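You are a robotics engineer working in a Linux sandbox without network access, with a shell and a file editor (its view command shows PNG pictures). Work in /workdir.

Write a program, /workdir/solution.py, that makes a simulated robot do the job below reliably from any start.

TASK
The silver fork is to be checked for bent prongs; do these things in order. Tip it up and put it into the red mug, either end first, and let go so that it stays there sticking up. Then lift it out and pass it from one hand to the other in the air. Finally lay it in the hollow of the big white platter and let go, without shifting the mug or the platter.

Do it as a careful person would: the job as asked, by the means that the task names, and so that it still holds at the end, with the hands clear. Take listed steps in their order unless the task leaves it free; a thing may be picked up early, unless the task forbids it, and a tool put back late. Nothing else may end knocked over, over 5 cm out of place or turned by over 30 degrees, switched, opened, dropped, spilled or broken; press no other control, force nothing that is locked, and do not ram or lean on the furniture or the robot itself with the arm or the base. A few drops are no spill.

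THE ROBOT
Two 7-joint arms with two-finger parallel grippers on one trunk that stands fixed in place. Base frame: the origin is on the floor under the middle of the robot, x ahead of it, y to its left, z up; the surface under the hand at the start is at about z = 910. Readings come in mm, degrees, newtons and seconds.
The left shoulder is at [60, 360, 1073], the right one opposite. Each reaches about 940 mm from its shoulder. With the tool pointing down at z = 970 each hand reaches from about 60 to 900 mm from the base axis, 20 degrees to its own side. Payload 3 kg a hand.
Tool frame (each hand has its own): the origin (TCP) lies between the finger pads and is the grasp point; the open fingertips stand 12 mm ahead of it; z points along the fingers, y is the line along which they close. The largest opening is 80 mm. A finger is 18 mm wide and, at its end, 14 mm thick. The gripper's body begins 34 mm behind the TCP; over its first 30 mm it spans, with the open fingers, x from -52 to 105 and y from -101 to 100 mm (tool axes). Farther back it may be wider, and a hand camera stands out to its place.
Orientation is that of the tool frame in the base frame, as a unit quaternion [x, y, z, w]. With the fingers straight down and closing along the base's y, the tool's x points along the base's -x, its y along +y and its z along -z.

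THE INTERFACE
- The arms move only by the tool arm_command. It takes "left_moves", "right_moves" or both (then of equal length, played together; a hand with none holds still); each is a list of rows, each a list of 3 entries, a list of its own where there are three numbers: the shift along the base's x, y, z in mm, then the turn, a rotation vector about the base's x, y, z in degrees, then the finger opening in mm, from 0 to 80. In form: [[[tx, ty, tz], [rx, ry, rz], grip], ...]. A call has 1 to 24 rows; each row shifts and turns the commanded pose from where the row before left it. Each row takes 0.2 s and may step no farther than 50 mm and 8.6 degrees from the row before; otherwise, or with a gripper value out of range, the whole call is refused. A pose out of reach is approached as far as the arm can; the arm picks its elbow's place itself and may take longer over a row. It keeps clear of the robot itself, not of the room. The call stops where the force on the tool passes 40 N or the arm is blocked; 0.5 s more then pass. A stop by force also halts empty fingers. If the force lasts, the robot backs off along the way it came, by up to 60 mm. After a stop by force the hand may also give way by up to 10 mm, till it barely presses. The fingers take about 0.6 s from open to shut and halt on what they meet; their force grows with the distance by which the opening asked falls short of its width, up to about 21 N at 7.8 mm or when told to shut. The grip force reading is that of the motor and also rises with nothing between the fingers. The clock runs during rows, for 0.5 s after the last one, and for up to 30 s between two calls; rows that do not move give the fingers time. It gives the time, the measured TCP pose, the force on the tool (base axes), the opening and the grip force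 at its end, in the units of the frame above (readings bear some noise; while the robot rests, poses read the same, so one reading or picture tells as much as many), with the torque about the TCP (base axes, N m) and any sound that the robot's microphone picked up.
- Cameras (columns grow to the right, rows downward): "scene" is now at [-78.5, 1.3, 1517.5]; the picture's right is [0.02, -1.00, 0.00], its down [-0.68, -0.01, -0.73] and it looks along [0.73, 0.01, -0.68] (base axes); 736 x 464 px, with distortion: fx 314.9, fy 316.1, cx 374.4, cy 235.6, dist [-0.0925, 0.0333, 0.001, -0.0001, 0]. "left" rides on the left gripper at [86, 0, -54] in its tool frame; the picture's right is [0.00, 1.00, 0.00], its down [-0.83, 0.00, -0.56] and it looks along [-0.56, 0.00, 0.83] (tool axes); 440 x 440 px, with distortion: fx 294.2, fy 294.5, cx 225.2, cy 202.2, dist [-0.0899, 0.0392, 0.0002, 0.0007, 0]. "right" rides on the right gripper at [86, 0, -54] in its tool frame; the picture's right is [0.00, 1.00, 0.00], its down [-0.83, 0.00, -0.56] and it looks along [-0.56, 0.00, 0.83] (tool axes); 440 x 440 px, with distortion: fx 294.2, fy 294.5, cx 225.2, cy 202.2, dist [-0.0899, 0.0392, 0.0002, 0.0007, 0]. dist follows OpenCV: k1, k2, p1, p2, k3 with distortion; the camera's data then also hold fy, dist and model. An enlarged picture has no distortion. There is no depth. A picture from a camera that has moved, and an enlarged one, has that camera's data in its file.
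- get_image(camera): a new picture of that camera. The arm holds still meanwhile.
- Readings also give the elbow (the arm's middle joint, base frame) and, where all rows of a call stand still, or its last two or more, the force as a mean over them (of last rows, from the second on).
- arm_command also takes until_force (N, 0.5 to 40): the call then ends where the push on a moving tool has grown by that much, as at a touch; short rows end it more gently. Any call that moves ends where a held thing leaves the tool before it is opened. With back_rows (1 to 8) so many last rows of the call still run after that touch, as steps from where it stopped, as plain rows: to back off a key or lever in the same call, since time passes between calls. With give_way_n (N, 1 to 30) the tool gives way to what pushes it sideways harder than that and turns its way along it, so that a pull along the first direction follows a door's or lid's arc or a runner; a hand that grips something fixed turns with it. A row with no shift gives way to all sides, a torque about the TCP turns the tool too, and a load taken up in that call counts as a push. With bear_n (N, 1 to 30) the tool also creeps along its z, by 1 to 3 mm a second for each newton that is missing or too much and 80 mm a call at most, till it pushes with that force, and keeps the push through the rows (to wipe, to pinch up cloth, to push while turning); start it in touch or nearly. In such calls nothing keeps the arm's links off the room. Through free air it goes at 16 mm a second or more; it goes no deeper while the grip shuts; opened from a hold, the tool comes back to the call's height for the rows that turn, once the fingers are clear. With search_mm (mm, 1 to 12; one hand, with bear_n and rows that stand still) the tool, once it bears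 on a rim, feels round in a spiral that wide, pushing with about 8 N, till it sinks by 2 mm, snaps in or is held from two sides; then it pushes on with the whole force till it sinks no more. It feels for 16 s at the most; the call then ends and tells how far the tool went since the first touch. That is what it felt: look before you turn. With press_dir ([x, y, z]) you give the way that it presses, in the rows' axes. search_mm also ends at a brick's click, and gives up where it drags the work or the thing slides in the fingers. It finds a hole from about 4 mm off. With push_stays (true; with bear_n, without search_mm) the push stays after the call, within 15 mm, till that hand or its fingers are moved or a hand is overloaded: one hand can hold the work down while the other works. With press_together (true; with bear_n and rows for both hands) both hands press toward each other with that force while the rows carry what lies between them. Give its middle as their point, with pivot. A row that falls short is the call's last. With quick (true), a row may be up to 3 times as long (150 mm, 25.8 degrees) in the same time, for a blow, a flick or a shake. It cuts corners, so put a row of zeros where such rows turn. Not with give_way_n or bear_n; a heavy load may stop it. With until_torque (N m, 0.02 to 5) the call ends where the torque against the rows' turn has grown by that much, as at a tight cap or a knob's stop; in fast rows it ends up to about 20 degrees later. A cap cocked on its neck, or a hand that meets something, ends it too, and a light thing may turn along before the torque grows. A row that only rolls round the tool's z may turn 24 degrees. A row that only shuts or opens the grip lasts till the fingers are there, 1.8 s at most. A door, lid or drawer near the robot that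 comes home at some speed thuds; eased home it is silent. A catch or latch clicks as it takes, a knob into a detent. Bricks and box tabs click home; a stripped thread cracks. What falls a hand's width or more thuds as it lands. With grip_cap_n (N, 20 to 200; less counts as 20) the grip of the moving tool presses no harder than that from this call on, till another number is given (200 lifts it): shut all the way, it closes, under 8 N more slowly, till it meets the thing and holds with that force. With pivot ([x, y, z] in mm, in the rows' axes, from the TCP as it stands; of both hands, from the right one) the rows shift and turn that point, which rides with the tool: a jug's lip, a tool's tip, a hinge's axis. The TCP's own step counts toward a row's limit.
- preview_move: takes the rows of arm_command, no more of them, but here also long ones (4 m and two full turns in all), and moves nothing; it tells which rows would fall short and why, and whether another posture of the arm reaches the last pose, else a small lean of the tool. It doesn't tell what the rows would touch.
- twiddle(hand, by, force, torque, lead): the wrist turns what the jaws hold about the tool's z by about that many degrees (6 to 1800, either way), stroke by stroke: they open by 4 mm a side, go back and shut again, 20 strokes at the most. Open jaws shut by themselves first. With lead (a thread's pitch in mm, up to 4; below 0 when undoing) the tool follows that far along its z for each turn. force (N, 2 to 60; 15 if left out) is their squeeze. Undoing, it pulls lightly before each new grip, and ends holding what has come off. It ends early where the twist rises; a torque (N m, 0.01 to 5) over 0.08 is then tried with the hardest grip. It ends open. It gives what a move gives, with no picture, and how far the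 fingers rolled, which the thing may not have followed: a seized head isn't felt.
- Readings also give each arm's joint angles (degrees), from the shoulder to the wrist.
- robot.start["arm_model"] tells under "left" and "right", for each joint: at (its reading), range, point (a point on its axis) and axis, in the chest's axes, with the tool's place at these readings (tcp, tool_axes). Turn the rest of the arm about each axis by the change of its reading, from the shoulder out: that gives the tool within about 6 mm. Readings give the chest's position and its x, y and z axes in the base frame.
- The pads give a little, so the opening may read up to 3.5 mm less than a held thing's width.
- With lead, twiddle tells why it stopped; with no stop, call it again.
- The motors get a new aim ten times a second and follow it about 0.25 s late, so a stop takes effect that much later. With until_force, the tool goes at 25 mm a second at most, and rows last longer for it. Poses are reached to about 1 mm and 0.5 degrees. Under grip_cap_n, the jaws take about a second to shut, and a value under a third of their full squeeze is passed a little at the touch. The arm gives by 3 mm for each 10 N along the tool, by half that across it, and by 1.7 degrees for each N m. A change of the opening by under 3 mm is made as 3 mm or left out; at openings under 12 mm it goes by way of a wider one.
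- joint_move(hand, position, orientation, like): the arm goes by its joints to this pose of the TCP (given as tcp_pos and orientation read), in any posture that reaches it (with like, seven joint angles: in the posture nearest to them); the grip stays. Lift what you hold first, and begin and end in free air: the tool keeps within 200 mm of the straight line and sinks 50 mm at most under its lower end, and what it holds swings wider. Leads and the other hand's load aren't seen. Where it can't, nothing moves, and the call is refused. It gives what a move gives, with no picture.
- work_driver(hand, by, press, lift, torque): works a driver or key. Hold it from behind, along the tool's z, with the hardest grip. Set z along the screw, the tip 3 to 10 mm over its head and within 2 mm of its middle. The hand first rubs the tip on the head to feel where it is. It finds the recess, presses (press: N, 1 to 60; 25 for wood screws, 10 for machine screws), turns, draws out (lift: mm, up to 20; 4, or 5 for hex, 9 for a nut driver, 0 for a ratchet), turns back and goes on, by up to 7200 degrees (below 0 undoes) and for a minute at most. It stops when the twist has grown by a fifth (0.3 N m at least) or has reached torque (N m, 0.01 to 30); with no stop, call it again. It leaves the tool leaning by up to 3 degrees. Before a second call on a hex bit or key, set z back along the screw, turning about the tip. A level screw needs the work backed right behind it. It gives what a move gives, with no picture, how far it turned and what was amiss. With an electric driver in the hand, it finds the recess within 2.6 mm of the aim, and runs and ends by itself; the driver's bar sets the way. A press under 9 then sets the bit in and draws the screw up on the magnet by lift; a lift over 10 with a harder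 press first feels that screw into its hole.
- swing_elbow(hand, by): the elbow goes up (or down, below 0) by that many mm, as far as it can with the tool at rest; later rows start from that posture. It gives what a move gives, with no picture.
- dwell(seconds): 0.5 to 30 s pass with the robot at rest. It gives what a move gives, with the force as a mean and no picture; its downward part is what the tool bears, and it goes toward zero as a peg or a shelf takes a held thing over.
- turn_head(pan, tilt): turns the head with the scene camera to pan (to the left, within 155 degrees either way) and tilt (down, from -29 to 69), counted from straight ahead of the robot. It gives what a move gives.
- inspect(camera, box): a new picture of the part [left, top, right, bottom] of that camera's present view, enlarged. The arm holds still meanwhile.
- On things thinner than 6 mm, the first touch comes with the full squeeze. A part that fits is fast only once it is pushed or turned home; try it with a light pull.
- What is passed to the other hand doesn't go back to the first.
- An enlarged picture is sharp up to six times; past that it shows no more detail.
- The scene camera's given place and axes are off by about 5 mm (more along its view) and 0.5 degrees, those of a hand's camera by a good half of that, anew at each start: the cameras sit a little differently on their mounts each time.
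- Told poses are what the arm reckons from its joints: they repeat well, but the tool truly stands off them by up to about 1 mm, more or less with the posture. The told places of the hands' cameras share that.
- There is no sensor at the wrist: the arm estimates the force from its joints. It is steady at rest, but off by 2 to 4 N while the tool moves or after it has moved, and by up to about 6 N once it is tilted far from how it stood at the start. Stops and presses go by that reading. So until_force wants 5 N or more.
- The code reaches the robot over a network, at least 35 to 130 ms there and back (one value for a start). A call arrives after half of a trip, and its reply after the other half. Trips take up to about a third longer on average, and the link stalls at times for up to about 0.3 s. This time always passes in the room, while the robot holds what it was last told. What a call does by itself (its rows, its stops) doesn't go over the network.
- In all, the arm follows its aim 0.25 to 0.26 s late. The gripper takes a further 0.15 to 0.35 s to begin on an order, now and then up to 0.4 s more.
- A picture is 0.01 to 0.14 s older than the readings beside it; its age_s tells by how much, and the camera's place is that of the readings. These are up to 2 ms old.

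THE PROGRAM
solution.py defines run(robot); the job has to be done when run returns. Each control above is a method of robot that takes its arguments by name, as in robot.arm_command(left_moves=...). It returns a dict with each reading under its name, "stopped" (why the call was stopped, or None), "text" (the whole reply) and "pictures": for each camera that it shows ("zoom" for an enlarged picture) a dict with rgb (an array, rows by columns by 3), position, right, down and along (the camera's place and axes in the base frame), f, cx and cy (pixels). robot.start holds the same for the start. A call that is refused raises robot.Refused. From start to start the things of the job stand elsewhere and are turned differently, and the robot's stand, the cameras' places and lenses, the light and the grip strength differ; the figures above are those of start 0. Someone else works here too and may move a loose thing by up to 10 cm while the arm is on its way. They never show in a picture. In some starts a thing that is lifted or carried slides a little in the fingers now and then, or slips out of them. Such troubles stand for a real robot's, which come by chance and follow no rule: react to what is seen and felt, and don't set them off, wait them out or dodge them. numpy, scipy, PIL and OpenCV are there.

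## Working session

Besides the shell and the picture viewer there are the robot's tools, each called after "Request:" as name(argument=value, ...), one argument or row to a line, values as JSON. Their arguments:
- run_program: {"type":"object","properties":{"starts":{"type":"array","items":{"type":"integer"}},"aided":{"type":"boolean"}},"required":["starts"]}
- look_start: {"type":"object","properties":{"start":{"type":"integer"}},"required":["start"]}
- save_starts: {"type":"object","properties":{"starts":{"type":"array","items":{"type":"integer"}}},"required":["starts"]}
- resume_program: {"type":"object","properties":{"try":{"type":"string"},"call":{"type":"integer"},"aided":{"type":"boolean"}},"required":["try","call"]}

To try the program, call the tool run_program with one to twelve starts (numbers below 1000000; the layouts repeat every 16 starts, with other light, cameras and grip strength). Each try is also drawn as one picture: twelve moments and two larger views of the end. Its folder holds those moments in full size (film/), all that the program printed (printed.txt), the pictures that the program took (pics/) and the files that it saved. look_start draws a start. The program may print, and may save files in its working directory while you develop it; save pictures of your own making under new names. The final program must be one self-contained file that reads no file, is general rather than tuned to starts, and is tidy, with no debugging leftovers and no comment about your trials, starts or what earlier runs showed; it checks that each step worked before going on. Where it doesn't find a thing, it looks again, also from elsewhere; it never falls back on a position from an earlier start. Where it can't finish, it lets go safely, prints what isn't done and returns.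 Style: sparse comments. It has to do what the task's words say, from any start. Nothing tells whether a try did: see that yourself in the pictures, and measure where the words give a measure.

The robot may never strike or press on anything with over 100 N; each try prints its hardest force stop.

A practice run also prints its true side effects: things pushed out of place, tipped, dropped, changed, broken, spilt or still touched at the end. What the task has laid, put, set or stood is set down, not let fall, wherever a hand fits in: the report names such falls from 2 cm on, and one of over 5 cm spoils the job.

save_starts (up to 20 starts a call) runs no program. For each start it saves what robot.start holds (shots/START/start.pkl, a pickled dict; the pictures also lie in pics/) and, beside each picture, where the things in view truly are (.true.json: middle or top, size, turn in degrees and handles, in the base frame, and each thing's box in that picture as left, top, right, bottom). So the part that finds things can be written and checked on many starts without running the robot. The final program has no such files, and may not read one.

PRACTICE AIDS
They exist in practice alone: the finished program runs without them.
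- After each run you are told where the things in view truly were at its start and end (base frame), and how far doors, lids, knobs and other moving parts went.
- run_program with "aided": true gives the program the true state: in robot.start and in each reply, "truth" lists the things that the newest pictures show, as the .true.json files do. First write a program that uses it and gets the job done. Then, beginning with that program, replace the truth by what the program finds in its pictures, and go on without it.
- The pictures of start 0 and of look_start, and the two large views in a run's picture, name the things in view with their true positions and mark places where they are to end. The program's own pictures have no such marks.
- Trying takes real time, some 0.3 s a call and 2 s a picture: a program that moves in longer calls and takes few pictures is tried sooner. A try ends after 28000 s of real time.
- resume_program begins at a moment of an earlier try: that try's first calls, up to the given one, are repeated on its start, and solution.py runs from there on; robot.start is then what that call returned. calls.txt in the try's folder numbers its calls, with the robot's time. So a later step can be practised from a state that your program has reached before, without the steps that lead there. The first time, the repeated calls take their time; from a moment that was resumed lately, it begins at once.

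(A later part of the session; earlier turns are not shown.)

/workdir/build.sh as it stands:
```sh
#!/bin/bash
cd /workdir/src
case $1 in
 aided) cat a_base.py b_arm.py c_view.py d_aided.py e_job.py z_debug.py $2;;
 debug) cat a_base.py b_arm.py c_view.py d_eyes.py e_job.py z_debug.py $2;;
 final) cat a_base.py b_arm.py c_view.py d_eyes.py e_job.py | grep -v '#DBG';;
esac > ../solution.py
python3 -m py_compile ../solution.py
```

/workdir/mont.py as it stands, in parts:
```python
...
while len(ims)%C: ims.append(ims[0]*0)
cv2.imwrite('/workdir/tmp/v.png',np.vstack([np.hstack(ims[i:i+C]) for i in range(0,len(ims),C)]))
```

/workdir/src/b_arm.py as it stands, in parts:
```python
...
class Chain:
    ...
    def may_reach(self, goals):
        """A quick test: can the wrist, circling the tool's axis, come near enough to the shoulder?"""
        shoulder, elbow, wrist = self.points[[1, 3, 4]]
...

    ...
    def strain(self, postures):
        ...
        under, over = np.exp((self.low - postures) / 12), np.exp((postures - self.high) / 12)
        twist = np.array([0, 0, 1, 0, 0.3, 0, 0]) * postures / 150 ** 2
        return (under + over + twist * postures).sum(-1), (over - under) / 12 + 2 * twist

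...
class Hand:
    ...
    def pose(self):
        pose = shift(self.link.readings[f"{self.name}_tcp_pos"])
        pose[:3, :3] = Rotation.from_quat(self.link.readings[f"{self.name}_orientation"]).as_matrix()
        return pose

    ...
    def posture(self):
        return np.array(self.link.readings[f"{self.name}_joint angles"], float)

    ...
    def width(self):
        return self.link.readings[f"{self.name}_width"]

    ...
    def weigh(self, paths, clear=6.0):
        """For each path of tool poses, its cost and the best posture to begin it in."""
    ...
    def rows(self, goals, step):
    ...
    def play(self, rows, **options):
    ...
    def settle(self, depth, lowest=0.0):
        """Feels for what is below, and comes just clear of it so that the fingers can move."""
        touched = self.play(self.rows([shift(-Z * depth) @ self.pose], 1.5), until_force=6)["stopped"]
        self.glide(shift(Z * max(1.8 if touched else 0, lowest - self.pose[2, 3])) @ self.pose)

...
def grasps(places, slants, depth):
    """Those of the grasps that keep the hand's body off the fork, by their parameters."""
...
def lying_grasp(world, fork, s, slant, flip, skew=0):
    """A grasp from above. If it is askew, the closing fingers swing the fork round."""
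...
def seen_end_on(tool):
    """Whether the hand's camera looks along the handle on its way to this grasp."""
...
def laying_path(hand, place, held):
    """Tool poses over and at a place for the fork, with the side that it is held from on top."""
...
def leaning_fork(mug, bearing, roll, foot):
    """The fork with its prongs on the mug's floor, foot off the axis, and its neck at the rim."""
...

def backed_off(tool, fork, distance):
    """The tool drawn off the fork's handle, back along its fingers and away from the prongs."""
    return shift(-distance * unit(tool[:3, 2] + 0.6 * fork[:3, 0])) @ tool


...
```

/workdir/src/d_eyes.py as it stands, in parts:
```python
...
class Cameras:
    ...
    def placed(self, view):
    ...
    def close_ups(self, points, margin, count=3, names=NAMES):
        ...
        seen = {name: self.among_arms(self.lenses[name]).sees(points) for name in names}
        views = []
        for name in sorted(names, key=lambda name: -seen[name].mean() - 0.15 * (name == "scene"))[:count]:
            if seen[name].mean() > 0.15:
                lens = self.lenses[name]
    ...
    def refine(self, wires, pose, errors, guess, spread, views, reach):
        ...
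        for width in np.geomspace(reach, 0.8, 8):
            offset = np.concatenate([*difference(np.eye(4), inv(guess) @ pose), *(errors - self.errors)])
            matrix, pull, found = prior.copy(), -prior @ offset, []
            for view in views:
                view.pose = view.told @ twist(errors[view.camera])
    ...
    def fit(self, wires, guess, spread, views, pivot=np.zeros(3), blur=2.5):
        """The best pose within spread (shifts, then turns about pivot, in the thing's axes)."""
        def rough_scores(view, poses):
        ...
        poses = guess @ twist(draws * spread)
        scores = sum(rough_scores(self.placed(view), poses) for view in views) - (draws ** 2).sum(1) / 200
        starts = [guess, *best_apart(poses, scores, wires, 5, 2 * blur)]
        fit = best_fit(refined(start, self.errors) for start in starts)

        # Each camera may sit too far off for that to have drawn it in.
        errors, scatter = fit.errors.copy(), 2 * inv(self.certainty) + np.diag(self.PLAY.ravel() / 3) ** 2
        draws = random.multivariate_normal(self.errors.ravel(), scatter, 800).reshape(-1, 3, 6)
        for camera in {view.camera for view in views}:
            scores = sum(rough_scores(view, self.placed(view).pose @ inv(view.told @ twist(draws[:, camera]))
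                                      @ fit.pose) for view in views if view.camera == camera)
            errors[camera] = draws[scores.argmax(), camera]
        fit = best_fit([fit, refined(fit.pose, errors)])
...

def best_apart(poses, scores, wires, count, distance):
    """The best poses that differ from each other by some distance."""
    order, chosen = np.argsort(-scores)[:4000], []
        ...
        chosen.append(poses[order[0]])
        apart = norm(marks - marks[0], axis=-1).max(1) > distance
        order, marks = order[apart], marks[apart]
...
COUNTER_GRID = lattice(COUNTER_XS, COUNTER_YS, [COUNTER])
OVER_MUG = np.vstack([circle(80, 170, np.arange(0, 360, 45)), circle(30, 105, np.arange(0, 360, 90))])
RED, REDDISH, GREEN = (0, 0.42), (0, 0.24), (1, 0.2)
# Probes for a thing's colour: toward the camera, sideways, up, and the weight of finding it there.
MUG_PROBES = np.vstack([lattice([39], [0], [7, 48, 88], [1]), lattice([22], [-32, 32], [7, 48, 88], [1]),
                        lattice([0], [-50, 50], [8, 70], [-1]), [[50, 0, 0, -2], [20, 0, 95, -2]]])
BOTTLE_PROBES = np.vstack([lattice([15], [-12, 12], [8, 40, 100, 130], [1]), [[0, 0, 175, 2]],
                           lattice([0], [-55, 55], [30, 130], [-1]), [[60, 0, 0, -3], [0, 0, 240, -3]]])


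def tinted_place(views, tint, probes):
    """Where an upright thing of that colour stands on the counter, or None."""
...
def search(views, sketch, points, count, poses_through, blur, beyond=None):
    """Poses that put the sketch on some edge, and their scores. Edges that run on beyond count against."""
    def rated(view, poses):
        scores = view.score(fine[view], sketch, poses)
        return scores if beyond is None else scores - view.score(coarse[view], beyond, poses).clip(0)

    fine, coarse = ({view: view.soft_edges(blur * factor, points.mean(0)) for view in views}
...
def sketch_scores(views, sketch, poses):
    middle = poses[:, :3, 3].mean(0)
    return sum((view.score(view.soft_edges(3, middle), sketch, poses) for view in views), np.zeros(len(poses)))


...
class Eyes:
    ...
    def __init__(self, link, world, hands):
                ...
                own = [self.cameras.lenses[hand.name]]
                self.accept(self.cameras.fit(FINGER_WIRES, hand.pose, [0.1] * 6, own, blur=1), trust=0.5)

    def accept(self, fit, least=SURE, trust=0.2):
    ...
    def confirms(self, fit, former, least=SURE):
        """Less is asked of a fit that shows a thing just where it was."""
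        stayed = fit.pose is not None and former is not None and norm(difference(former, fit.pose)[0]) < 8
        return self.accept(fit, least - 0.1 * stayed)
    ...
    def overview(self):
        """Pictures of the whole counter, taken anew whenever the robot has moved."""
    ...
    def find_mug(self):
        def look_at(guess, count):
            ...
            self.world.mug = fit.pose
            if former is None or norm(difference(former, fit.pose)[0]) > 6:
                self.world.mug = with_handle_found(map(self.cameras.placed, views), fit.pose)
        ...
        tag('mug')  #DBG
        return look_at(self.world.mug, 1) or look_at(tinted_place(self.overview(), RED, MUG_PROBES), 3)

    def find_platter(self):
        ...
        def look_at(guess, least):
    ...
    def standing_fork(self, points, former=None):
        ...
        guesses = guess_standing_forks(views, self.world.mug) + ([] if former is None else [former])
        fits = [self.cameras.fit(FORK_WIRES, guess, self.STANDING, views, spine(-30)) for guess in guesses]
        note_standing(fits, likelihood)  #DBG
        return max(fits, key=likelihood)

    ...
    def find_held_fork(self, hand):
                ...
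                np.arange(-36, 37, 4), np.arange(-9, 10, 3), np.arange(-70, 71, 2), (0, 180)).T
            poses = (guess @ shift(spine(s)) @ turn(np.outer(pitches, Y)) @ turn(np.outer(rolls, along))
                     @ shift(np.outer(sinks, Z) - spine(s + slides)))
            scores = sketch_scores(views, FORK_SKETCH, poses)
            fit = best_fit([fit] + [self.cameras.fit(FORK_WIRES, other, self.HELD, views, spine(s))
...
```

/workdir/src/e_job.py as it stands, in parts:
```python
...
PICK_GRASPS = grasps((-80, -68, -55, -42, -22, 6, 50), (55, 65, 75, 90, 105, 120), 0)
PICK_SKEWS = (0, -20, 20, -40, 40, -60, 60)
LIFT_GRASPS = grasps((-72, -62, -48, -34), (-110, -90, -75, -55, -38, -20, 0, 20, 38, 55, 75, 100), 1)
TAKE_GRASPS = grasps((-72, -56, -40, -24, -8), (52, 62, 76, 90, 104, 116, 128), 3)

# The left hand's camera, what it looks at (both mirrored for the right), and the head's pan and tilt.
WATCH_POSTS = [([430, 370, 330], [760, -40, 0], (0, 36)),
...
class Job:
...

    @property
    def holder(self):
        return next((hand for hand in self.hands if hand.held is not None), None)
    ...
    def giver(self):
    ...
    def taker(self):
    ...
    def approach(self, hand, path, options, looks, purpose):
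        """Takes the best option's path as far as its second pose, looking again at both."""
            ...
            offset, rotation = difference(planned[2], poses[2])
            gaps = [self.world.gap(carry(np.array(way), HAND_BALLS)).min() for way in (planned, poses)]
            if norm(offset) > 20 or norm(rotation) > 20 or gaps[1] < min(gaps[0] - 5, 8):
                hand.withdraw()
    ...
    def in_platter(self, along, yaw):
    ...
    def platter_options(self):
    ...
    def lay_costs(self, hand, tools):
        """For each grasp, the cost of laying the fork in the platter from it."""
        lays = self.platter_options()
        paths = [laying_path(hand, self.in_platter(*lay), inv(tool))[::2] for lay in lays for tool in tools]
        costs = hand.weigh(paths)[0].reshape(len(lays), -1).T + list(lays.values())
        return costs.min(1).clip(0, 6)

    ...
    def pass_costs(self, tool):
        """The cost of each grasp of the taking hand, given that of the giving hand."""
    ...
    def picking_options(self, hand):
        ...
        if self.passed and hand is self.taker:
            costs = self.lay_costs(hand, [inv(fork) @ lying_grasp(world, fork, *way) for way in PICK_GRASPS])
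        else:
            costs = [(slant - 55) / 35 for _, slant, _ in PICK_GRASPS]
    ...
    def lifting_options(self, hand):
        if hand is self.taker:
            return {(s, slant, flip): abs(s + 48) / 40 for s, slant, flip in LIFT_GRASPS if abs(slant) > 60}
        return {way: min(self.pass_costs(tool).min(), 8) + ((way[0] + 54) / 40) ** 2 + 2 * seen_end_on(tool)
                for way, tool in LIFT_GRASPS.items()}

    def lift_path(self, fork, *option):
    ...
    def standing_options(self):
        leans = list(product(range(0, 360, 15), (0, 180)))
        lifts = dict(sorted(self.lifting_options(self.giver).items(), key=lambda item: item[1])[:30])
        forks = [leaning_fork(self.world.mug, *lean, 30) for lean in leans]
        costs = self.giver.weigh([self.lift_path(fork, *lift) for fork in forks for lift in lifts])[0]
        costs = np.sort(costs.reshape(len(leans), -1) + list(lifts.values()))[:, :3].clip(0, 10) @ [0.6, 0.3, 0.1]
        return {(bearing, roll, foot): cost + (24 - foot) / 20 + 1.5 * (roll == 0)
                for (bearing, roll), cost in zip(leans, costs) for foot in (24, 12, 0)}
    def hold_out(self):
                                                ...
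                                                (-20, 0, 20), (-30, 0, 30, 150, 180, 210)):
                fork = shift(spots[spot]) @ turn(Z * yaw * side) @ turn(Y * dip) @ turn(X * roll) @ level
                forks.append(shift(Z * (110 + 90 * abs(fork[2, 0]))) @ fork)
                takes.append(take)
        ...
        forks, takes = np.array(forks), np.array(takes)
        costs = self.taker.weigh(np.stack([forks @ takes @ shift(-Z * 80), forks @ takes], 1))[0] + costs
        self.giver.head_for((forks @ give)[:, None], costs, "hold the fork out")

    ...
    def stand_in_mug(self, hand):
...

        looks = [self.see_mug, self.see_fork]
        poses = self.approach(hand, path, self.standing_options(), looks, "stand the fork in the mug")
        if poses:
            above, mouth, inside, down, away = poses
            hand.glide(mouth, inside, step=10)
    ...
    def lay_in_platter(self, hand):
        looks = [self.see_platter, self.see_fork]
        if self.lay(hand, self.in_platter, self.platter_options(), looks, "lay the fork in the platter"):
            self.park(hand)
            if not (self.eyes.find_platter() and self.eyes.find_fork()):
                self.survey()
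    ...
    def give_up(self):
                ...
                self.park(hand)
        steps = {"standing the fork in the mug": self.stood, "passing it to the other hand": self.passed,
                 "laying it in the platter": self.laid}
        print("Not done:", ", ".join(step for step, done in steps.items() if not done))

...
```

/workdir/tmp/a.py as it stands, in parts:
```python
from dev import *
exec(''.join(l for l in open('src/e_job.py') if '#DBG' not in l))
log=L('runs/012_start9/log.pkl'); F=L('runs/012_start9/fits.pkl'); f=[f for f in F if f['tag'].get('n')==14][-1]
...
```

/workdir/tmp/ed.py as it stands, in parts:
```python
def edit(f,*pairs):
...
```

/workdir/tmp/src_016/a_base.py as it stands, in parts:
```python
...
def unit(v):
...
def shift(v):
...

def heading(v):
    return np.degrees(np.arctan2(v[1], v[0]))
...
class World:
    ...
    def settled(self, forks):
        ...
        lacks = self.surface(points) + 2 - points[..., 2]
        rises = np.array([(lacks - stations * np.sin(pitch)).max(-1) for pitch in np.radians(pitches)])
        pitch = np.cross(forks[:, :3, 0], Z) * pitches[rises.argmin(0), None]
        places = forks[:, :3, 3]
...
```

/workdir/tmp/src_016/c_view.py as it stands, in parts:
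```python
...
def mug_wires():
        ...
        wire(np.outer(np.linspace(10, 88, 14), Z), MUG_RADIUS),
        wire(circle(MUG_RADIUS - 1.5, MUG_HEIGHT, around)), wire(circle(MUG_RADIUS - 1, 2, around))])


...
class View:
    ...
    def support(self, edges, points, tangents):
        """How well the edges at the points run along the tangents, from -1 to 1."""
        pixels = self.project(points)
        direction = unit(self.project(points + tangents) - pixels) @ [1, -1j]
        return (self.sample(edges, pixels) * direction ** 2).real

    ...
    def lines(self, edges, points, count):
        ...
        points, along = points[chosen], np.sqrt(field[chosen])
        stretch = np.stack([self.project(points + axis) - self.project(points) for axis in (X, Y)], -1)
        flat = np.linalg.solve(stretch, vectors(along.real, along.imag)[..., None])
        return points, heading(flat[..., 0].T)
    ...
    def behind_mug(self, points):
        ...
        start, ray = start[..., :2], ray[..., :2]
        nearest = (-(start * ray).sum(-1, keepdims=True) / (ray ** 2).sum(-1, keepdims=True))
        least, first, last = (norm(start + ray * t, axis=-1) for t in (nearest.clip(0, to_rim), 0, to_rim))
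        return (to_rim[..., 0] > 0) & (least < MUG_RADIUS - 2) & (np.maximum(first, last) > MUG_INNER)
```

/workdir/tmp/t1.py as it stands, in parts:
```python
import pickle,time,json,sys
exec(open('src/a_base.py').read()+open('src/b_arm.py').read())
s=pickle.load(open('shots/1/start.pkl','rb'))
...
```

```bash
cd /workdir && ./py - <<'E'
from tmp.ed import edit
edit('src/a_base.py',
('''        rises = np.array([(lacks - stations * np.sin(pitch)).max(-1) for pitch in np.radians(pitches)])
''','''        slopes = np.sin(np.radians(pitches))
        rises = np.array([(lacks - stations * slope).max(-1) for slope in slopes])
'''),
('''def heading(v):''','''def distance(start, goal):
    return norm(goal[:3, 3] - start[:3, 3])


def heading(v):'''))
edit('src/b_arm.py',
('''        twist = np.array([0, 0, 1, 0, 0.3, 0, 0]) * postures / 150 ** 2
        return (under + over + twist * postures).sum(-1), (over - under) / 12 + 2 * twist''',
'''        wound = np.array([0, 0, 1, 0, 0.3, 0, 0]) * postures / 150 ** 2
        return (under + over + wound * postures).sum(-1), (over - under) / 12 + 2 * wound'''),
('''"""A quick test: can the wrist, circling the tool's axis, come near enough to the shoulder?"""''',
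 '''"""Whether the wrist, circling the tool's axis, can come near enough to the shoulder."""'''),
('''        pose = shift(self.link.readings[f"{self.name}_tcp_pos"])
        pose[:3, :3] = Rotation.from_quat(self.link.readings[f"{self.name}_orientation"]).as_matrix()
''','''        pose = shift(self.reading("tcp_pos"))
        pose[:3, :3] = Rotation.from_quat(self.reading("orientation")).as_matrix()
'''),
('''    @property
    def pose(self):''','''    def reading(self, name):
        return self.link.readings[f"{self.name}_{name}"]

    @property
    def pose(self):'''),
('''np.array(self.link.readings[f"{self.name}_joint angles"], float)''','''np.array(self.reading("joint angles"), float)'''),
('''        return self.link.readings[f"{self.name}_width"]''','''        return self.reading("width")'''),
('''        touched = self.play(self.rows([shift(-Z * depth) @ self.pose], 1.5), until_force=6)["stopped"]
''','''        descent = self.rows([shift(-Z * depth) @ self.pose], 1.5)
        touched = self.play(descent, until_force=6)["stopped"]
'''),
('''def backed_off(tool, fork, distance):''','''def backed_off(tool, fork, length):'''),
('''shift(-distance * unit(''','''shift(-length * unit('''))
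edit('src/c_view.py',
('''        wire(circle(MUG_RADIUS - 1.5, MUG_HEIGHT, around)), wire(circle(MUG_RADIUS - 1, 2, around))])''',
'''        wire(circle(MUG_RADIUS - 1.5, MUG_HEIGHT, around)),
        wire(circle(MUG_RADIUS - 1, 2, around))])'''),
('''        stretch = np.stack([self.project(points + axis) - self.project(points) for axis in (X, Y)], -1)
''','''        pixels = self.project(points)
        stretch = np.stack([self.project(points + axis) - pixels for axis in (X, Y)], -1)
'''),
('''        nearest = (-(start * ray).sum(-1, keepdims=True) / (ray ** 2).sum(-1, keepdims=True))
        least, first, last = (norm(start + ray * t, axis=-1) for t in (nearest.clip(0, to_rim), 0, to_rim))
        return (to_rim[..., 0] > 0) & (least < MUG_RADIUS - 2) & (np.maximum(first, last) > MUG_INNER)
''','''        nearest = -(start * ray).sum(-1, keepdims=True) / (ray ** 2).sum(-1, keepdims=True)
        least, first, last = (norm(start + ray * share, axis=-1)
                              for share in (nearest.clip(0, to_rim), 0, to_rim))
        through_wall = (least < MUG_RADIUS - 2) & (np.maximum(first, last) > MUG_INNER)
        return through_wall & (to_rim[..., 0] > 0)
'''))
edit('src/d_eyes.py',
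('''        views = []
        for name in sorted(names, key=lambda name: -seen[name].mean() - 0.15 * (name == "scene"))[:count]:
''','''        ranked = sorted(names, key=lambda name: -seen[name].mean() - 0.15 * (name == "scene"))
        views = []
        for name in ranked[:count]:
'''),
('''            offset = np.concatenate([*difference(np.eye(4), inv(guess) @ pose), *(errors - self.errors)])
''','''            offset = np.concatenate([*difference(np.eye(4), inv(guess) @ pose),
                                     *(errors - self.errors)])
'''),
('''        scores = sum(rough_scores(self.placed(view), poses) for view in views) - (draws ** 2).sum(1) / 200
''','''        scores = sum(rough_scores(self.placed(view), poses) for view in views)
        scores -= (draws ** 2).sum(1) / 200
'''),
('''        errors, scatter = fit.errors.copy(), 2 * inv(self.certainty) + np.diag(self.PLAY.ravel() / 3) ** 2
''','''        errors = fit.errors.copy()
        scatter = 2 * inv(self.certainty) + np.diag(self.PLAY.ravel() / 3) ** 2
'''),
('''            scores = sum(rough_scores(view, self.placed(view).pose @ inv(view.told @ twist(draws[:, camera]))
                                      @ fit.pose) for view in views if view.camera == camera)
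''','''            jolts = twist(self.errors[camera]) @ inv(twist(draws[:, camera]))
            scores = sum(rough_scores(self.placed(view), view.told @ jolts @ inv(view.told) @ fit.pose)
                         for view in views if view.camera == camera)
'''),
('''def best_apart(poses, scores, wires, count, distance):
    """The best poses that differ from each other by some distance."""''','''def best_apart(poses, scores, wires, count, spacing):
    """The best poses that differ from each other by some spacing."""'''),
('''.max(1) > distance''','''.max(1) > spacing'''),
('''OVER_MUG = np.vstack([circle(80, 170, np.arange(0, 360, 45)), circle(30, 105, np.arange(0, 360, 90))])''',
'''OVER_MUG = np.vstack([circle(80, 170, range(0, 360, 45)), circle(30, 105, range(0, 360, 90))])'''),
('''MUG_PROBES = np.vstack([lattice([39], [0], [7, 48, 88], [1]), lattice([22], [-32, 32], [7, 48, 88], [1]),
                        lattice([0], [-50, 50], [8, 70], [-1]), [[50, 0, 0, -2], [20, 0, 95, -2]]])
BOTTLE_PROBES = np.vstack([lattice([15], [-12, 12], [8, 40, 100, 130], [1]), [[0, 0, 175, 2]],
                           lattice([0], [-55, 55], [30, 130], [-1]), [[60, 0, 0, -3], [0, 0, 240, -3]]])
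''','''MUG_PROBES = np.vstack([
    lattice([39], [0], [7, 48, 88], [1]), lattice([22], [-32, 32], [7, 48, 88], [1]),
    lattice([0], [-50, 50], [8, 70], [-1]), [[50, 0, 0, -2], [20, 0, 95, -2]]])
BOTTLE_PROBES = np.vstack([
    lattice([15], [-12, 12], [8, 40, 100, 130], [1]), [[0, 0, 175, 2]],
    lattice([0], [-55, 55], [30, 130], [-1]), [[60, 0, 0, -3], [0, 0, 240, -3]]])
'''),
('''    """Poses that put the sketch on some edge, and their scores. Edges that run on beyond count against."""
    def rated(view, poses):
        scores = view.score(fine[view], sketch, poses)
        return scores if beyond is None else scores - view.score(coarse[view], beyond, poses).clip(0)
''','''    """Poses that put the sketch on some edge, and their scores. Edges beyond it count against."""
    def rated(view, poses):
        overrun = 0 if beyond is None else view.score(coarse[view], beyond, poses).clip(0)
        return view.score(fine[view], sketch, poses) - overrun
'''),
('''    middle = poses[:, :3, 3].mean(0)
    return sum((view.score(view.soft_edges(3, middle), sketch, poses) for view in views), np.zeros(len(poses)))
''','''    middle, scores = poses[:, :3, 3].mean(0), np.zeros(len(poses))
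    for view in views:
        scores += view.score(view.soft_edges(3, middle), sketch, poses)
    return scores
'''),
('''                self.accept(self.cameras.fit(FINGER_WIRES, hand.pose, [0.1] * 6, own, blur=1), trust=0.5)
''','''                fingers = self.cameras.fit(FINGER_WIRES, hand.pose, [0.1] * 6, own, blur=1)
                self.accept(fingers, trust=0.5)
'''),
('''and norm(difference(former, fit.pose)[0]) < 8''','''and distance(former, fit.pose) < 8'''),
('''or norm(difference(former, fit.pose)[0]) > 6''','''or distance(former, fit.pose) > 6'''),
('''        return look_at(self.world.mug, 1) or look_at(tinted_place(self.overview(), RED, MUG_PROBES), 3)
''','''        return (look_at(self.world.mug, 1)
                or look_at(tinted_place(self.overview(), RED, MUG_PROBES), 3))
'''),
('''        fits = [self.cameras.fit(FORK_WIRES, guess, self.STANDING, views, spine(-30)) for guess in guesses]
''','''        fits = [self.cameras.fit(FORK_WIRES, guess, self.STANDING, views, spine(-30))
                for guess in guesses]
'''),
('''            poses = (guess @ shift(spine(s)) @ turn(np.outer(pitches, Y)) @ turn(np.outer(rolls, along))
                     @ shift(np.outer(sinks, Z) - spine(s + slides)))
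''','''            turns = turn(np.outer(pitches, Y)) @ turn(np.outer(rolls, along))
            poses = guess @ shift(spine(s)) @ turns @ shift(np.outer(sinks, Z) - spine(s + slides))
'''))
edit('src/e_job.py',
('''LIFT_GRASPS = grasps((-72, -62, -48, -34), (-110, -90, -75, -55, -38, -20, 0, 20, 38, 55, 75, 100), 1)''',
'''LIFT_GRASPS = grasps((-72, -62, -48, -34),
                     (-110, -90, -75, -55, -38, -20, 0, 20, 38, 55, 75, 100), 1)'''),
('''# The left hand's camera, what it looks at (both mirrored for the right), and the head's pan and tilt.''',
'''# The left hand's camera and its aim (both mirrored for the right), and the head's pan and tilt.'''),
('''            gaps = [self.world.gap(carry(np.array(way), HAND_BALLS)).min() for way in (planned, poses)]
''','''            gaps = self.world.gap(carry(np.array([planned, poses]), HAND_BALLS)).min(1)
'''),
('''        paths = [laying_path(hand, self.in_platter(*lay), inv(tool))[::2] for lay in lays for tool in tools]
''','''        paths = [laying_path(hand, self.in_platter(*lay), inv(tool))[::2]
                 for lay in lays for tool in tools]
'''),
('''            costs = self.lay_costs(hand, [inv(fork) @ lying_grasp(world, fork, *way) for way in PICK_GRASPS])
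''','''            tools = [inv(fork) @ lying_grasp(world, fork, *way) for way in PICK_GRASPS]
            costs = self.lay_costs(hand, tools)
'''),
('''            return {(s, slant, flip): abs(s + 48) / 40 for s, slant, flip in LIFT_GRASPS if abs(slant) > 60}
        return {way: min(self.pass_costs(tool).min(), 8) + ((way[0] + 54) / 40) ** 2 + 2 * seen_end_on(tool)
                for way, tool in LIFT_GRASPS.items()}
''','''            return {way: abs(way[0] + 48) / 40 for way in LIFT_GRASPS if abs(way[1]) > 60}
        return {way: (min(self.pass_costs(tool).min(), 8) + ((way[0] + 54) / 40) ** 2
                      + 2 * seen_end_on(tool)) for way, tool in LIFT_GRASPS.items()}
'''),
('''        lifts = dict(sorted(self.lifting_options(self.giver).items(), key=lambda item: item[1])[:30])
        forks = [leaning_fork(self.world.mug, *lean, 30) for lean in leans]
        costs = self.giver.weigh([self.lift_path(fork, *lift) for fork in forks for lift in lifts])[0]
        costs = np.sort(costs.reshape(len(leans), -1) + list(lifts.values()))[:, :3].clip(0, 10) @ [0.6, 0.3, 0.1]
''','''        dislikes = self.lifting_options(self.giver)
        lifts = sorted(dislikes, key=dislikes.get)[:30]
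        forks = [leaning_fork(self.world.mug, *lean, 30) for lean in leans]
        paths = [self.lift_path(fork, *lift) for fork in forks for lift in lifts]
        costs = self.giver.weigh(paths)[0].reshape(len(leans), -1) + list(map(dislikes.get, lifts))
        costs = np.sort(costs)[:, :3].clip(0, 10) @ [0.6, 0.3, 0.1]
'''),
('''                fork = shift(spots[spot]) @ turn(Z * yaw * side) @ turn(Y * dip) @ turn(X * roll) @ level
''','''                x, y, _ = spots[spot]
                fork = upright(x, y, yaw * side) @ turn(Y * dip) @ turn(X * roll) @ level
'''),
('''        costs = self.taker.weigh(np.stack([forks @ takes @ shift(-Z * 80), forks @ takes], 1))[0] + costs
''','''        paths = np.stack([forks @ takes @ shift(-Z * 80), forks @ takes], 1)
        costs = self.taker.weigh(paths)[0] + costs
'''),
('''        looks = [self.see_mug, self.see_fork]
        poses = self.approach(hand, path, self.standing_options(), looks, "stand the fork in the mug")
''','''        poses = self.approach(hand, path, self.standing_options(),
                              [self.see_mug, self.see_fork], "stand the fork in the mug")
'''),
('''        looks = [self.see_platter, self.see_fork]
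        if self.lay(hand, self.in_platter, self.platter_options(), looks, "lay the fork in the platter"):
''','''        if self.lay(hand, self.in_platter, self.platter_options(),
                    [self.see_platter, self.see_fork], "lay the fork in the platter"):
'''),
('''        steps = {"standing the fork in the mug": self.stood, "passing it to the other hand": self.passed,
                 "laying it in the platter": self.laid}''','''        steps = {"standing the fork in the mug": self.stood,
                 "passing the fork to the other hand": self.passed,
                 "laying the fork in the platter": self.laid}'''))
E
./build.sh final; ./py tmp/lint.py; awk 'length>100' solution.py; ./py fake.py 0 1 12 | cut -c1-400
cat > proof.py <<'E'
"""Key pictures of unaided runs: fork standing, after the pass, at the end."""
import sys,glob,re,cv2,numpy as np
H=200; rows=[]
def tile(f,t):
    c=np.zeros((H,H,3),np.uint8)
    if f:
        im=cv2.imread(f); s=H/max(im.shape[:2]); im=cv2.resize(im,None,fx=s,fy=s,interpolation=cv2.INTER_AREA)[:H,:H]; c[:im.shape[0],:im.shape[1]]=im
    cv2.putText(c,t,(3,14),0,.45,(0,255,255),1); return c
for run in sys.argv[1:]:
    calls=[l.split()[3] for l in open(f'/workdir/runs/{run}/calls.txt') if l.strip()]
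    pics=[p for p in sorted(glob.glob(f'/workdir/runs/{run}/pics/*.png')) if '/000_' not in p]
    code=''.join(dict(inspect='i',get_image='g',arm_command='a',joint_move='j',dwell='d',turn_head='t')[c] for c in calls)
    idx={k:n for n,k in enumerate(k for k,c in enumerate(code) if c in 'ig')}
    def after(pat,n):
        ms=list(re.finditer(pat,code)); out=[pics[idx[k]] for k in range(*ms[-1].span(1))] if ms else []
        return (out+[None]*n)[:n]
    name=run.split('start')[1]
    rows.append(np.hstack([tile(f,name+' stands') for f in after('d(i+)',2)]+[tile(f,name+' before pass') for f in after('a(i+)aaaaai+j',1)[:0]]
        +[tile(f,name+' passed') for f in after('iaaaaa(i+)j+[^d]*$',3)]+[tile(f,name+' end') for f in after('(iii)$',2)]))
    print(run,code)
cv2.imwrite('/workdir/tmp/v.png',np.vstack(rows))
E
./py proof.py 017_start16 017_start19 017_start21 017_start22 017_start24 017_start27
```

```text
once: []
Counter({100: 8})
            scores = sum(rough_scores(self.placed(view), view.told @ jolts @ inv(view.told) @ fit.pose)
1 OK 19  r:pick 0.17[-42,55,180,0] r:stand 5.74[210,0,24] r:lift 3.2[-72,-20,0] r:hold 2.89 l:take 3.02[-24,52,180] l:lay 1.34[14,180]
12 OK 20  r:pick 0.22[-42,55,180,0] r:stand 5.98[210,0,24] r:lift 3.87[-72,-20,0] r:hold 3.18 l:take 3.38[-24,52,180] l:lay 1.73[-14,-20]
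017_start16 jjtgggiiiiiiiiiiiiiiajjiiiiaiiiaaaaaiijjjjiiiaiiiaaiaadiijjjjiiiiaiiiiaaaiiijjiiiajiiiaiiiaaaaaiiijjiiiiiiaiiiiiaaaaajjiiiiii
017_start19 jjtgggiiiiiiiiiiiiiiajjiiiiaiiiiiiiiiiiajiiiiaiiiiaaaaaiiijjjiiiiaiiiiaaiaadiiijjjiiiiaiiiiaaaiiijjjiiiajjiiiaiiiaaaaaiiijjjjjjjjiiiiiiaiiiiiaaaaajjiiiiii
017_start21 jjtgggiiiiiiiiiiiiiiajjiiiiaiiiiaaaaaiiijjjiiiiaiiiiaaiaadiiijjiiiiaiiiiaaaiiijjjiiiajiiiaiiiaaaaaiiijjjiiiiiiaiiiiiaaaaajiiiiii
017_start22 jjtgggiiiiiiiiiiiiiiajjiiiiaiiiiaaaaaajjtgggiiiiiiiiiiiiiiiajjiiiiaiiiiaaaaaiiijjjjiiiiaiiiiaaiaadiiijjiiiiaiiiiaaaiiijjjiiiajiiiaiiiaaaaaiiijjjiiiiiiaiiiiiaaaaajiiiiii
017_start24 jjtgggiiiiiiiiiiiiiiajjiiiiaggiiiiaaaaaiijjjjiiiiaiiiiaaiaadiiijjjiiiiaiiiiaaaiiijjjiiiajjiiiaiiiaaaaaiiijjjjjjjiiiiiaiiiiaaaaajjiiiiii
017_start27 jjtgggiiiiiiiiiiiiiiajjiiiiaiiiiaaaaaiiijjjjiiiiaiiiiaaiaadiiijjjjiiaiiaaaiitgiiiiijjjjtgiiiiiijjjiiiajjiiiaiiiaaaaaiiijjjjiiiiiiaiiiiiaaaaajiiiiii
```

View /workdir/tmp/v.png

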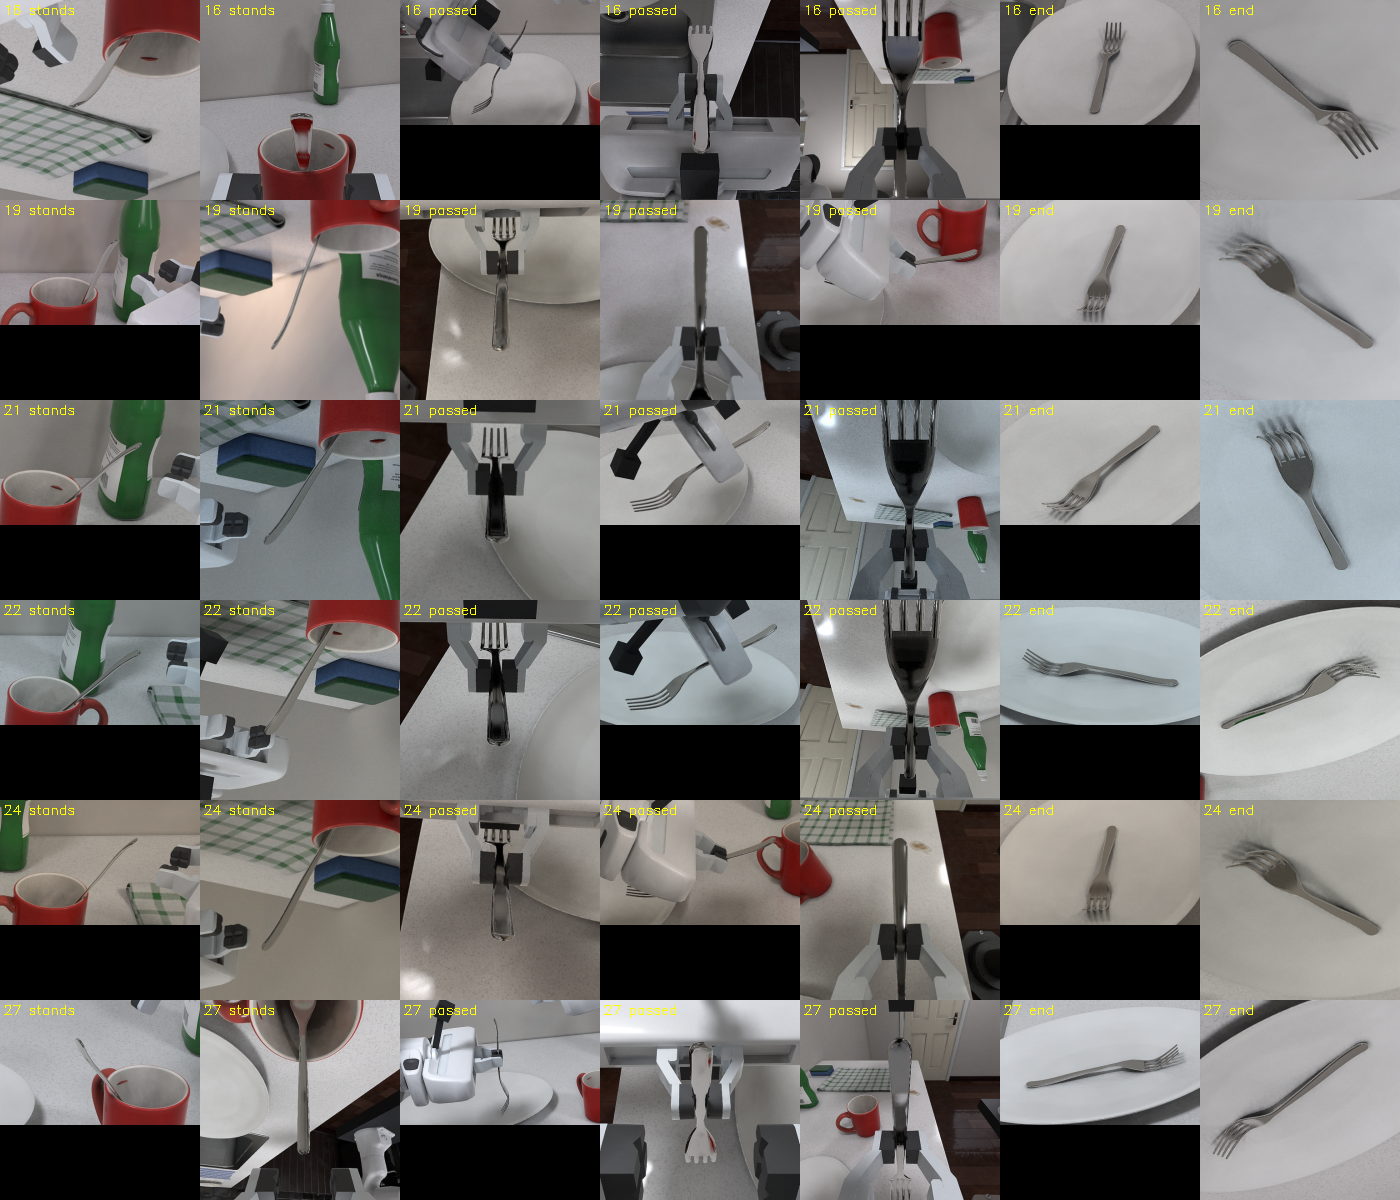

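```bash
cd /workdir && ./py - <<'E'
from tmp.ed import edit
edit('src/d_eyes.py',
('''            jolts = twist(self.errors[camera]) @ inv(twist(draws[:, camera]))
            scores = sum(rough_scores(self.placed(view), view.told @ jolts @ inv(view.told) @ fit.pose)
                         for view in views if view.camera == camera)
''','''            own = [self.placed(view) for view in views if view.camera == camera]
            mounts = twist(draws[:, camera])
            scores = sum(rough_scores(view, view.pose @ inv(view.told @ mounts) @ fit.pose)
                         for view in own)
'''))
E
./build.sh final; awk 'length>100' solution.py; sed -n 1,25p dev.py; ./py - <<'E'
from dev import *
import glob
for d in sorted(glob.glob('runs/01[34]_start*')):
    try: log=load(d[5:])
    except Exception as e: continue
    out=[]
    for e in log:
        f=e['truth'].get('fork')
        if f and 'fork' in e['fresh'] and 970<f['centre'][2]<1020 and e['state']['right_width']>25 and e['state']['left_width']>25:
            P=true_fork(f); out.append((round(np.degrees(np.arccos(abs(P[2,0])))), round(P[2,2],1), f['foot_top_z'][1]))
    print(d,sorted(set(out))[:3])
E
```

```text
import sys,time,glob,os,json
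from tools import L,grid,load,Image
for n in ('a_base','b_arm','c_view','d_eyes'):
    f=f'/workdir/src/{n}.py'
    if os.path.exists(f): exec(compile(''.join(l if '#DBG' not in l else '\n' for l in open(f)),f,'exec'))
_s=open('/workdir/src/z_debug.py').read(); exec(_s[:_s.index('class _Spy')])
def rig(state):
    class R: start=state
    w=World(); link=Link(R); hs={n:Hand(link,w,n) for n in('left','right')}; return link,w,hs
RUNS=['006_start0','006_start1','007_start2','007_start3','007_start4','007_start5','007_start6','007_start7','006_start8','007_start9','006_start10','007_start11','006_start12','007_start13','007_start14','007_start15']
class Replay:
    def __init__(s,run):
        s.log=load(run); st=dict(s.log[0]['state'],pictures={e['cam']:e['pic'] for e in s.log[:3]})
        s.link,s.w,s.hs=rig(st); s.cams=Cameras(s.link,s.w,list(s.hs.values()))
        s.groups={}
        for e in s.log[3:]: s.groups.setdefault(e['tag'].get('n'),[]).append(e)
    def view(s,e):
        s.link.readings.update(e['state']); return s.cams.among_arms(View(e['pic'],Cameras.NAMES.index(e['cam'])))
def draw(v,items,text='',h=None):
    im=v.rgb.astype(np.uint8).copy(); k=1 if h is None else h/im.shape[0]
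    im=cv2.resize(im,None,fx=k,fy=k,interpolation=cv2.INTER_AREA if k<1 else cv2.INTER_CUBIC)
    for wires,pose,col in items:
        p,t,n=outline(wires,pose,v.eye); seen=v.sees(p)
        for q in (v.project(p[seen])+.5)*k-.5: cv2.circle(im,tuple(int(round(x*8)) for x in q),8,col,-1,cv2.LINE_AA,3)
    cv2.putText(im,text,(2,12),0,.45,(0,0,255)); return im
runs/013_start1 []
runs/013_start11 [(29, np.float64(0.5), 1088.0), (30, np.float64(0.5), 1088.0)]
runs/013_start12 [(42, np.float64(-0.7), 1076.0)]
runs/013_start4 [(42, np.float64(-0.7), 1076.0)]
runs/013_start7 [(29, np.float64(-0.5), 1098.0)]
runs/013_start9 [(30, np.float64(0.5), 1088.0)]
runs/014_start1 [(35, np.float64(-0.6), 1089.0)]
runs/014_start10 [(30, np.float64(0.5), 1088.0)]
runs/014_start11 [(30, np.float64(0.5), 1088.0)]
runs/014_start12 [(42, np.float64(-0.7), 1076.0)]
runs/014_start13 [(29, np.float64(0.5), 1088.0)]
runs/014_start14 [(34, np.float64(-0.6), 1091.0)]
runs/014_start15 [(35, np.float64(-0.6), 1090.0)]
runs/014_start2 [(29, np.float64(0.5), 1089.0)]
```

Request:
run_program(
  starts=[17,18,20,23,25,26,28,29,30,31],
)

```text
start 17: the program ran to its end; ended at 184 s after 183 calls; force stops 0; side effects: none; picture: runs/018_start17/film.png
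truly, at the start (base frame, mm): fork middle [622.0, -107.0, 921.0], turned 104.0 degrees; mug top [824.0, -162.0, 917.0], turned 112.0 degrees; serving platter middle [964.0, 137.0, 924.0], turned -170.0 degrees; mug middle [817.0, -145.0, 957.0], turned 112.0 degrees; tea towel middle [878.0, -393.0, 913.0], its own corners [[711.0, -279.0, 911.0], [713.0, -284.0, 913.0], [720.0, -283.0, 914.0], [724.0, -283.0, 916.0]], 27% lying open
truly, at the end (base frame, mm): fork middle [681.0, 279.0, 922.0], turned 43.0 degrees; mug top [824.0, -162.0, 917.0], turned 112.0 degrees; serving platter middle [964.0, 137.0, 924.0], turned -170.0 degrees; mug middle [817.0, -145.0, 957.0], turned 112.0 degrees
truly, parts that move: top sink unit drawer slides from 0 (shut) to 475 (open) mm: 0 at the start, 0 to 0 on the way, 0 at the end; second sink unit drawer slides from 0 (shut) to 475 (open) mm: 0 at the start, 0 to 0 on the way, 0 at the end
Trying again: joint_move was refused: it found no way there; nothing moved.
Trying again: joint_move was refused: it found no way there; nothing moved.
Trying again: joint_move was refused: it found no way there; nothing moved.
Trying again: joint_move was refused: it found no way there; nothing moved.
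Trying again: joint_move was refused: it found no way there; nothing moved.
Trying again: joint_move was refused: it found no way there; nothing moved.
Trying again: joint_move was refused: it found no way there; nothing moved.
Trying again: joint_move was refused: it found no way there; nothing moved.
Not done: laying the fork in the platter

start 18: the program ran to its end; ended at 166 s after 129 calls; force stops 0; side effects: none; picture: runs/018_start18/film.png
truly, at the start (base frame, mm): fork middle [552.0, 21.0, 921.0], turned 84.0 degrees; mug top [756.0, -249.0, 917.0], turned 53.0 degrees; serving platter middle [820.0, 177.0, 924.0], turned 0.0 degrees; mug middle [767.0, -235.0, 957.0], turned 53.0 degrees
truly, at the end (base frame, mm): fork middle [818.0, 176.0, 927.0], turned -1.0 degrees; mug top [756.0, -249.0, 917.0], turned 53.0 degrees; serving platter middle [820.0, 177.0, 924.0], turned 0.0 degrees; mug middle [767.0, -235.0, 957.0], turned 53.0 degrees
truly, parts that move: top sink unit drawer slides from 0 (shut) to 475 (open) mm: 0 at the start, 0 to 0 on the way, 0 at the end; second sink unit drawer slides from 0 (shut) to 475 (open) mm: 0 at the start, 0 to 0 on the way, 0 at the end; tap lever turns from 0 (shut) to 40 (open) degrees: 0 at the start, 0 to 0 on the way, 0 at the end

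start 20: the program ran to its end; ended at 170 s after 140 calls; force stops 0; side effects: none; picture: runs/018_start20/film.png
truly, at the start (base frame, mm): fork middle [629.0, -174.0, 921.0], turned 123.0 degrees; mug top [888.0, -175.0, 917.0], turned -48.0 degrees; serving platter middle [948.0, 225.0, 924.0], turned -1.0 degrees
truly, at the end (base frame, mm): fork middle [933.0, 226.0, 927.0], turned 179.0 degrees; mug top [888.0, -175.0, 917.0], turned -48.0 degrees; serving platter middle [948.0, 225.0, 924.0], turned -1.0 degrees
truly, parts that move: top sink unit drawer slides from 0 (shut) to 475 (open) mm: 0 at the start, 0 to 0 on the way, 0 at the end; second sink unit drawer slides from 0 (shut) to 475 (open) mm: 0 at the start, 0 to 0 on the way, 0 at the end; tap spout turns from 0 (shut) to 60 (open) degrees: 0 at the start, 0 to 0 on the way, 0 at the end; tap lever turns from 0 (shut) to 40 (open) degrees: 0 at the start, 0 to 0 on the way, 0 at the end

start 23: the program ran to its end; ended at 160 s after 133 calls; force stops 0; side effects: none; picture: runs/018_start23/film.png
truly, at the start (base frame, mm): fork middle [633.0, -89.0, 921.0], turned -165.0 degrees; mug top [814.0, -161.0, 917.0], turned -113.0 degrees; serving platter middle [710.0, 181.0, 924.0], turned 3.0 degrees; mug middle [807.0, -177.0, 957.0], turned -113.0 degrees; tea towel middle [828.0, -393.0, 913.0], its own corners [[661.0, -279.0, 911.0], [663.0, -284.0, 913.0], [670.0, -283.0, 914.0], [674.0, -283.0, 916.0]], 27% lying open
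truly, at the end (base frame, mm): fork middle [710.0, 180.0, 927.0], turned -177.0 degrees; mug top [814.0, -161.0, 917.0], turned -113.0 degrees; serving platter middle [710.0, 181.0, 924.0], turned 3.0 degrees; mug middle [807.0, -177.0, 957.0], turned -113.0 degrees
truly, parts that move: top sink unit drawer slides from 0 (shut) to 475 (open) mm: 0 at the start, 0 to 0 on the way, 0 at the end; second sink unit drawer slides from 0 (shut) to 475 (open) mm: 0 at the start, 0 to 0 on the way, 0 at the end

start 25: the program ran to its end; ended at 160 s after 131 calls; force stops 0; side effects: none; picture: runs/018_start25/film.png
truly, at the start (base frame, mm): fork middle [545.0, -169.0, 921.0], turned -87.0 degrees; mug top [719.0, -68.0, 917.0], turned -145.0 degrees; serving platter middle [689.0, 173.0, 924.0], turned 176.0 degrees; mug middle [704.0, -78.0, 957.0], turned -145.0 degrees
truly, at the end (base frame, mm): fork middle [690.0, 172.0, 927.0], turned 176.0 degrees; mug top [719.0, -68.0, 917.0], turned -145.0 degrees; serving platter middle [689.0, 173.0, 924.0], turned 176.0 degrees; mug middle [704.0, -78.0, 957.0], turned -145.0 degrees; tea towel middle [778.0, -443.0, 913.0], its own corners [[611.0, -329.0, 911.0], [613.0, -334.0, 913.0], [620.0, -333.0, 914.0], [624.0, -333.0, 916.0]], 27% lying open
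truly, parts that move: top sink unit drawer slides from 0 (shut) to 475 (open) mm: 0 at the start, 0 to 0 on the way, 0 at the end; second sink unit drawer slides from 0 (shut) to 475 (open) mm: 0 at the start, 0 to 0 on the way, 0 at the end; tap lever turns from 0 (shut) to 40 (open) degrees: 0 at the start, 0 to 0 on the way, 0 at the end

start 26: the program ran to its end; ended at 163 s after 135 calls; force stops 0; side effects: none; picture: runs/018_start26/film.png
truly, at the start (base frame, mm): fork middle [580.0, -84.0, 921.0], turned -83.0 degrees; mug top [687.0, -178.0, 917.0], turned 20.0 degrees; serving platter middle [830.0, 123.0, 924.0], turned -77.0 degrees; mug middle [704.0, -172.0, 957.0], turned 20.0 degrees
truly, at the end (base frame, mm): fork middle [830.0, 123.0, 927.0], turned 102.0 degrees; mug top [687.0, -178.0, 917.0], turned 20.0 degrees; serving platter middle [830.0, 123.0, 924.0], turned -77.0 degrees; mug middle [704.0, -172.0, 957.0], turned 20.0 degrees
truly, parts that move: top sink unit drawer slides from 0 (shut) to 475 (open) mm: 0 at the start, 0 to 0 on the way, 0 at the end; second sink unit drawer slides from 0 (shut) to 475 (open) mm: 0 at the start, 0 to 0 on the way, 0 at the end

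start 28: the program ran to its end; ended at 180 s after 184 calls; force stops 0; side effects: none; picture: runs/018_start28/film.png
truly, at the start (base frame, mm): fork middle [638.0, -255.0, 921.0], turned -9.0 degrees; mug top [838.0, -245.0, 917.0], turned -39.0 degrees; serving platter middle [959.0, 93.0, 924.0], turned 19.0 degrees
truly, at the end (base frame, mm): fork middle [641.0, 239.0, 923.0], turned 89.0 degrees; mug top [838.0, -245.0, 917.0], turned -39.0 degrees; serving platter middle [959.0, 93.0, 924.0], turned 19.0 degrees; mug middle [852.0, -256.0, 957.0], turned -39.0 degrees
truly, parts that move: top sink unit drawer slides from 0 (shut) to 475 (open) mm: 0 at the start, 0 to 0 on the way, 0 at the end; second sink unit drawer slides from 0 (shut) to 475 (open) mm: 0 at the start, 0 to 0 on the way, 0 at the end
Trying again: joint_move was refused: it found no way there; nothing moved.
Trying again: joint_move was refused: it found no way there; nothing moved.
Trying again: joint_move was refused: it found no way there; nothing moved.
Trying again: joint_move was refused: it found no way there; nothing moved.
Trying again: joint_move was refused: it found no way there; nothing moved.
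Trying again: joint_move was refused: it found no way there; nothing moved.
Trying again: joint_move was refused: it found no way there; nothing moved.
Trying again: joint_move was refused: it found no way there; nothing moved.
Not done: laying the fork in the platter

start 29: the program ran to its end; ended at 193 s after 172 calls; force stops 0; side effects: none; picture: runs/018_start29/film.png
truly, at the start (base frame, mm): fork middle [620.0, -185.0, 921.0], turned 103.0 degrees; mug top [753.0, -166.0, 917.0], turned 23.0 degrees; serving platter middle [782.0, 90.0, 924.0], turned 0.0 degrees; mug middle [769.0, -159.0, 957.0], turned 23.0 degrees
truly, at the end (base frame, mm): fork middle [782.0, 89.0, 927.0], turned 0.0 degrees; mug top [753.0, -166.0, 917.0], turned 23.0 degrees; serving platter middle [782.0, 90.0, 924.0], turned 0.0 degrees; mug middle [769.0, -159.0, 957.0], turned 23.0 degrees
truly, parts that move: top sink unit drawer slides from 0 (shut) to 475 (open) mm: 0 at the start, 0 to 0 on the way, 0 at the end; second sink unit drawer slides from 0 (shut) to 475 (open) mm: 0 at the start, 0 to 0 on the way, 0 at the end
Trying again: the fork slipped out of the right hand.

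start 30: the program ran to its end; ended at 155 s after 137 calls; force stops 0; side effects: none; picture: runs/018_start30/film.png
truly, at the start (base frame, mm): fork middle [683.0, -96.0, 921.0], turned -93.0 degrees; mug top [896.0, -177.0, 917.0], turned 151.0 degrees; serving platter middle [848.0, 144.0, 924.0], turned -90.0 degrees
truly, at the end (base frame, mm): fork middle [847.0, 145.0, 927.0], turned 109.0 degrees; mug top [896.0, -177.0, 917.0], turned 151.0 degrees; serving platter middle [848.0, 144.0, 924.0], turned -90.0 degrees
truly, parts that move: top sink unit drawer slides from 0 (shut) to 475 (open) mm: 0 at the start, 0 to 0 on the way, 0 at the end; second sink unit drawer slides from 0 (shut) to 475 (open) mm: 0 at the start, 0 to 0 on the way, 0 at the end

start 31: the program ran to its end; ended at 158 s after 135 calls; force stops 0; side effects: none; picture: runs/018_start31/film.png
truly, at the start (base frame, mm): fork middle [581.0, -293.0, 921.0], turned 130.0 degrees; mug top [784.0, -166.0, 917.0], turned -40.0 degrees; serving platter middle [877.0, 167.0, 924.0], turned 93.0 degrees; mug middle [798.0, -177.0, 957.0], turned -40.0 degrees; tea towel middle [828.0, -393.0, 913.0], its own corners [[661.0, -279.0, 911.0], [663.0, -284.0, 913.0], [670.0, -283.0, 914.0], [674.0, -283.0, 916.0]], 27% lying open; top sink unit drawer middle [774.0, -252.0, 786.0], slid to 0.0 (shut 0.0, open 475.0); dish soap middle [986.0, -200.0, 1022.0], turned 0.0 degrees
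truly, at the end (base frame, mm): fork middle [876.0, 167.0, 927.0], turned 112.0 degrees; mug top [784.0, -166.0, 917.0], turned -40.0 degrees; serving platter middle [877.0, 167.0, 924.0], turned 93.0 degrees; mug middle [798.0, -177.0, 957.0], turned -40.0 degrees
truly, parts that move: top sink unit drawer slides from 0 (shut) to 475 (open) mm: 0 at the start, 0 to 0 on the way, 0 at the end; second sink unit drawer slides from 0 (shut) to 475 (open) mm: 0 at the start, 0 to 0 on the way, 0 at the end; tap lever turns from 0 (shut) to 40 (open) degrees: 0 at the start, 0 to 0 on the way, 0 at the end
```

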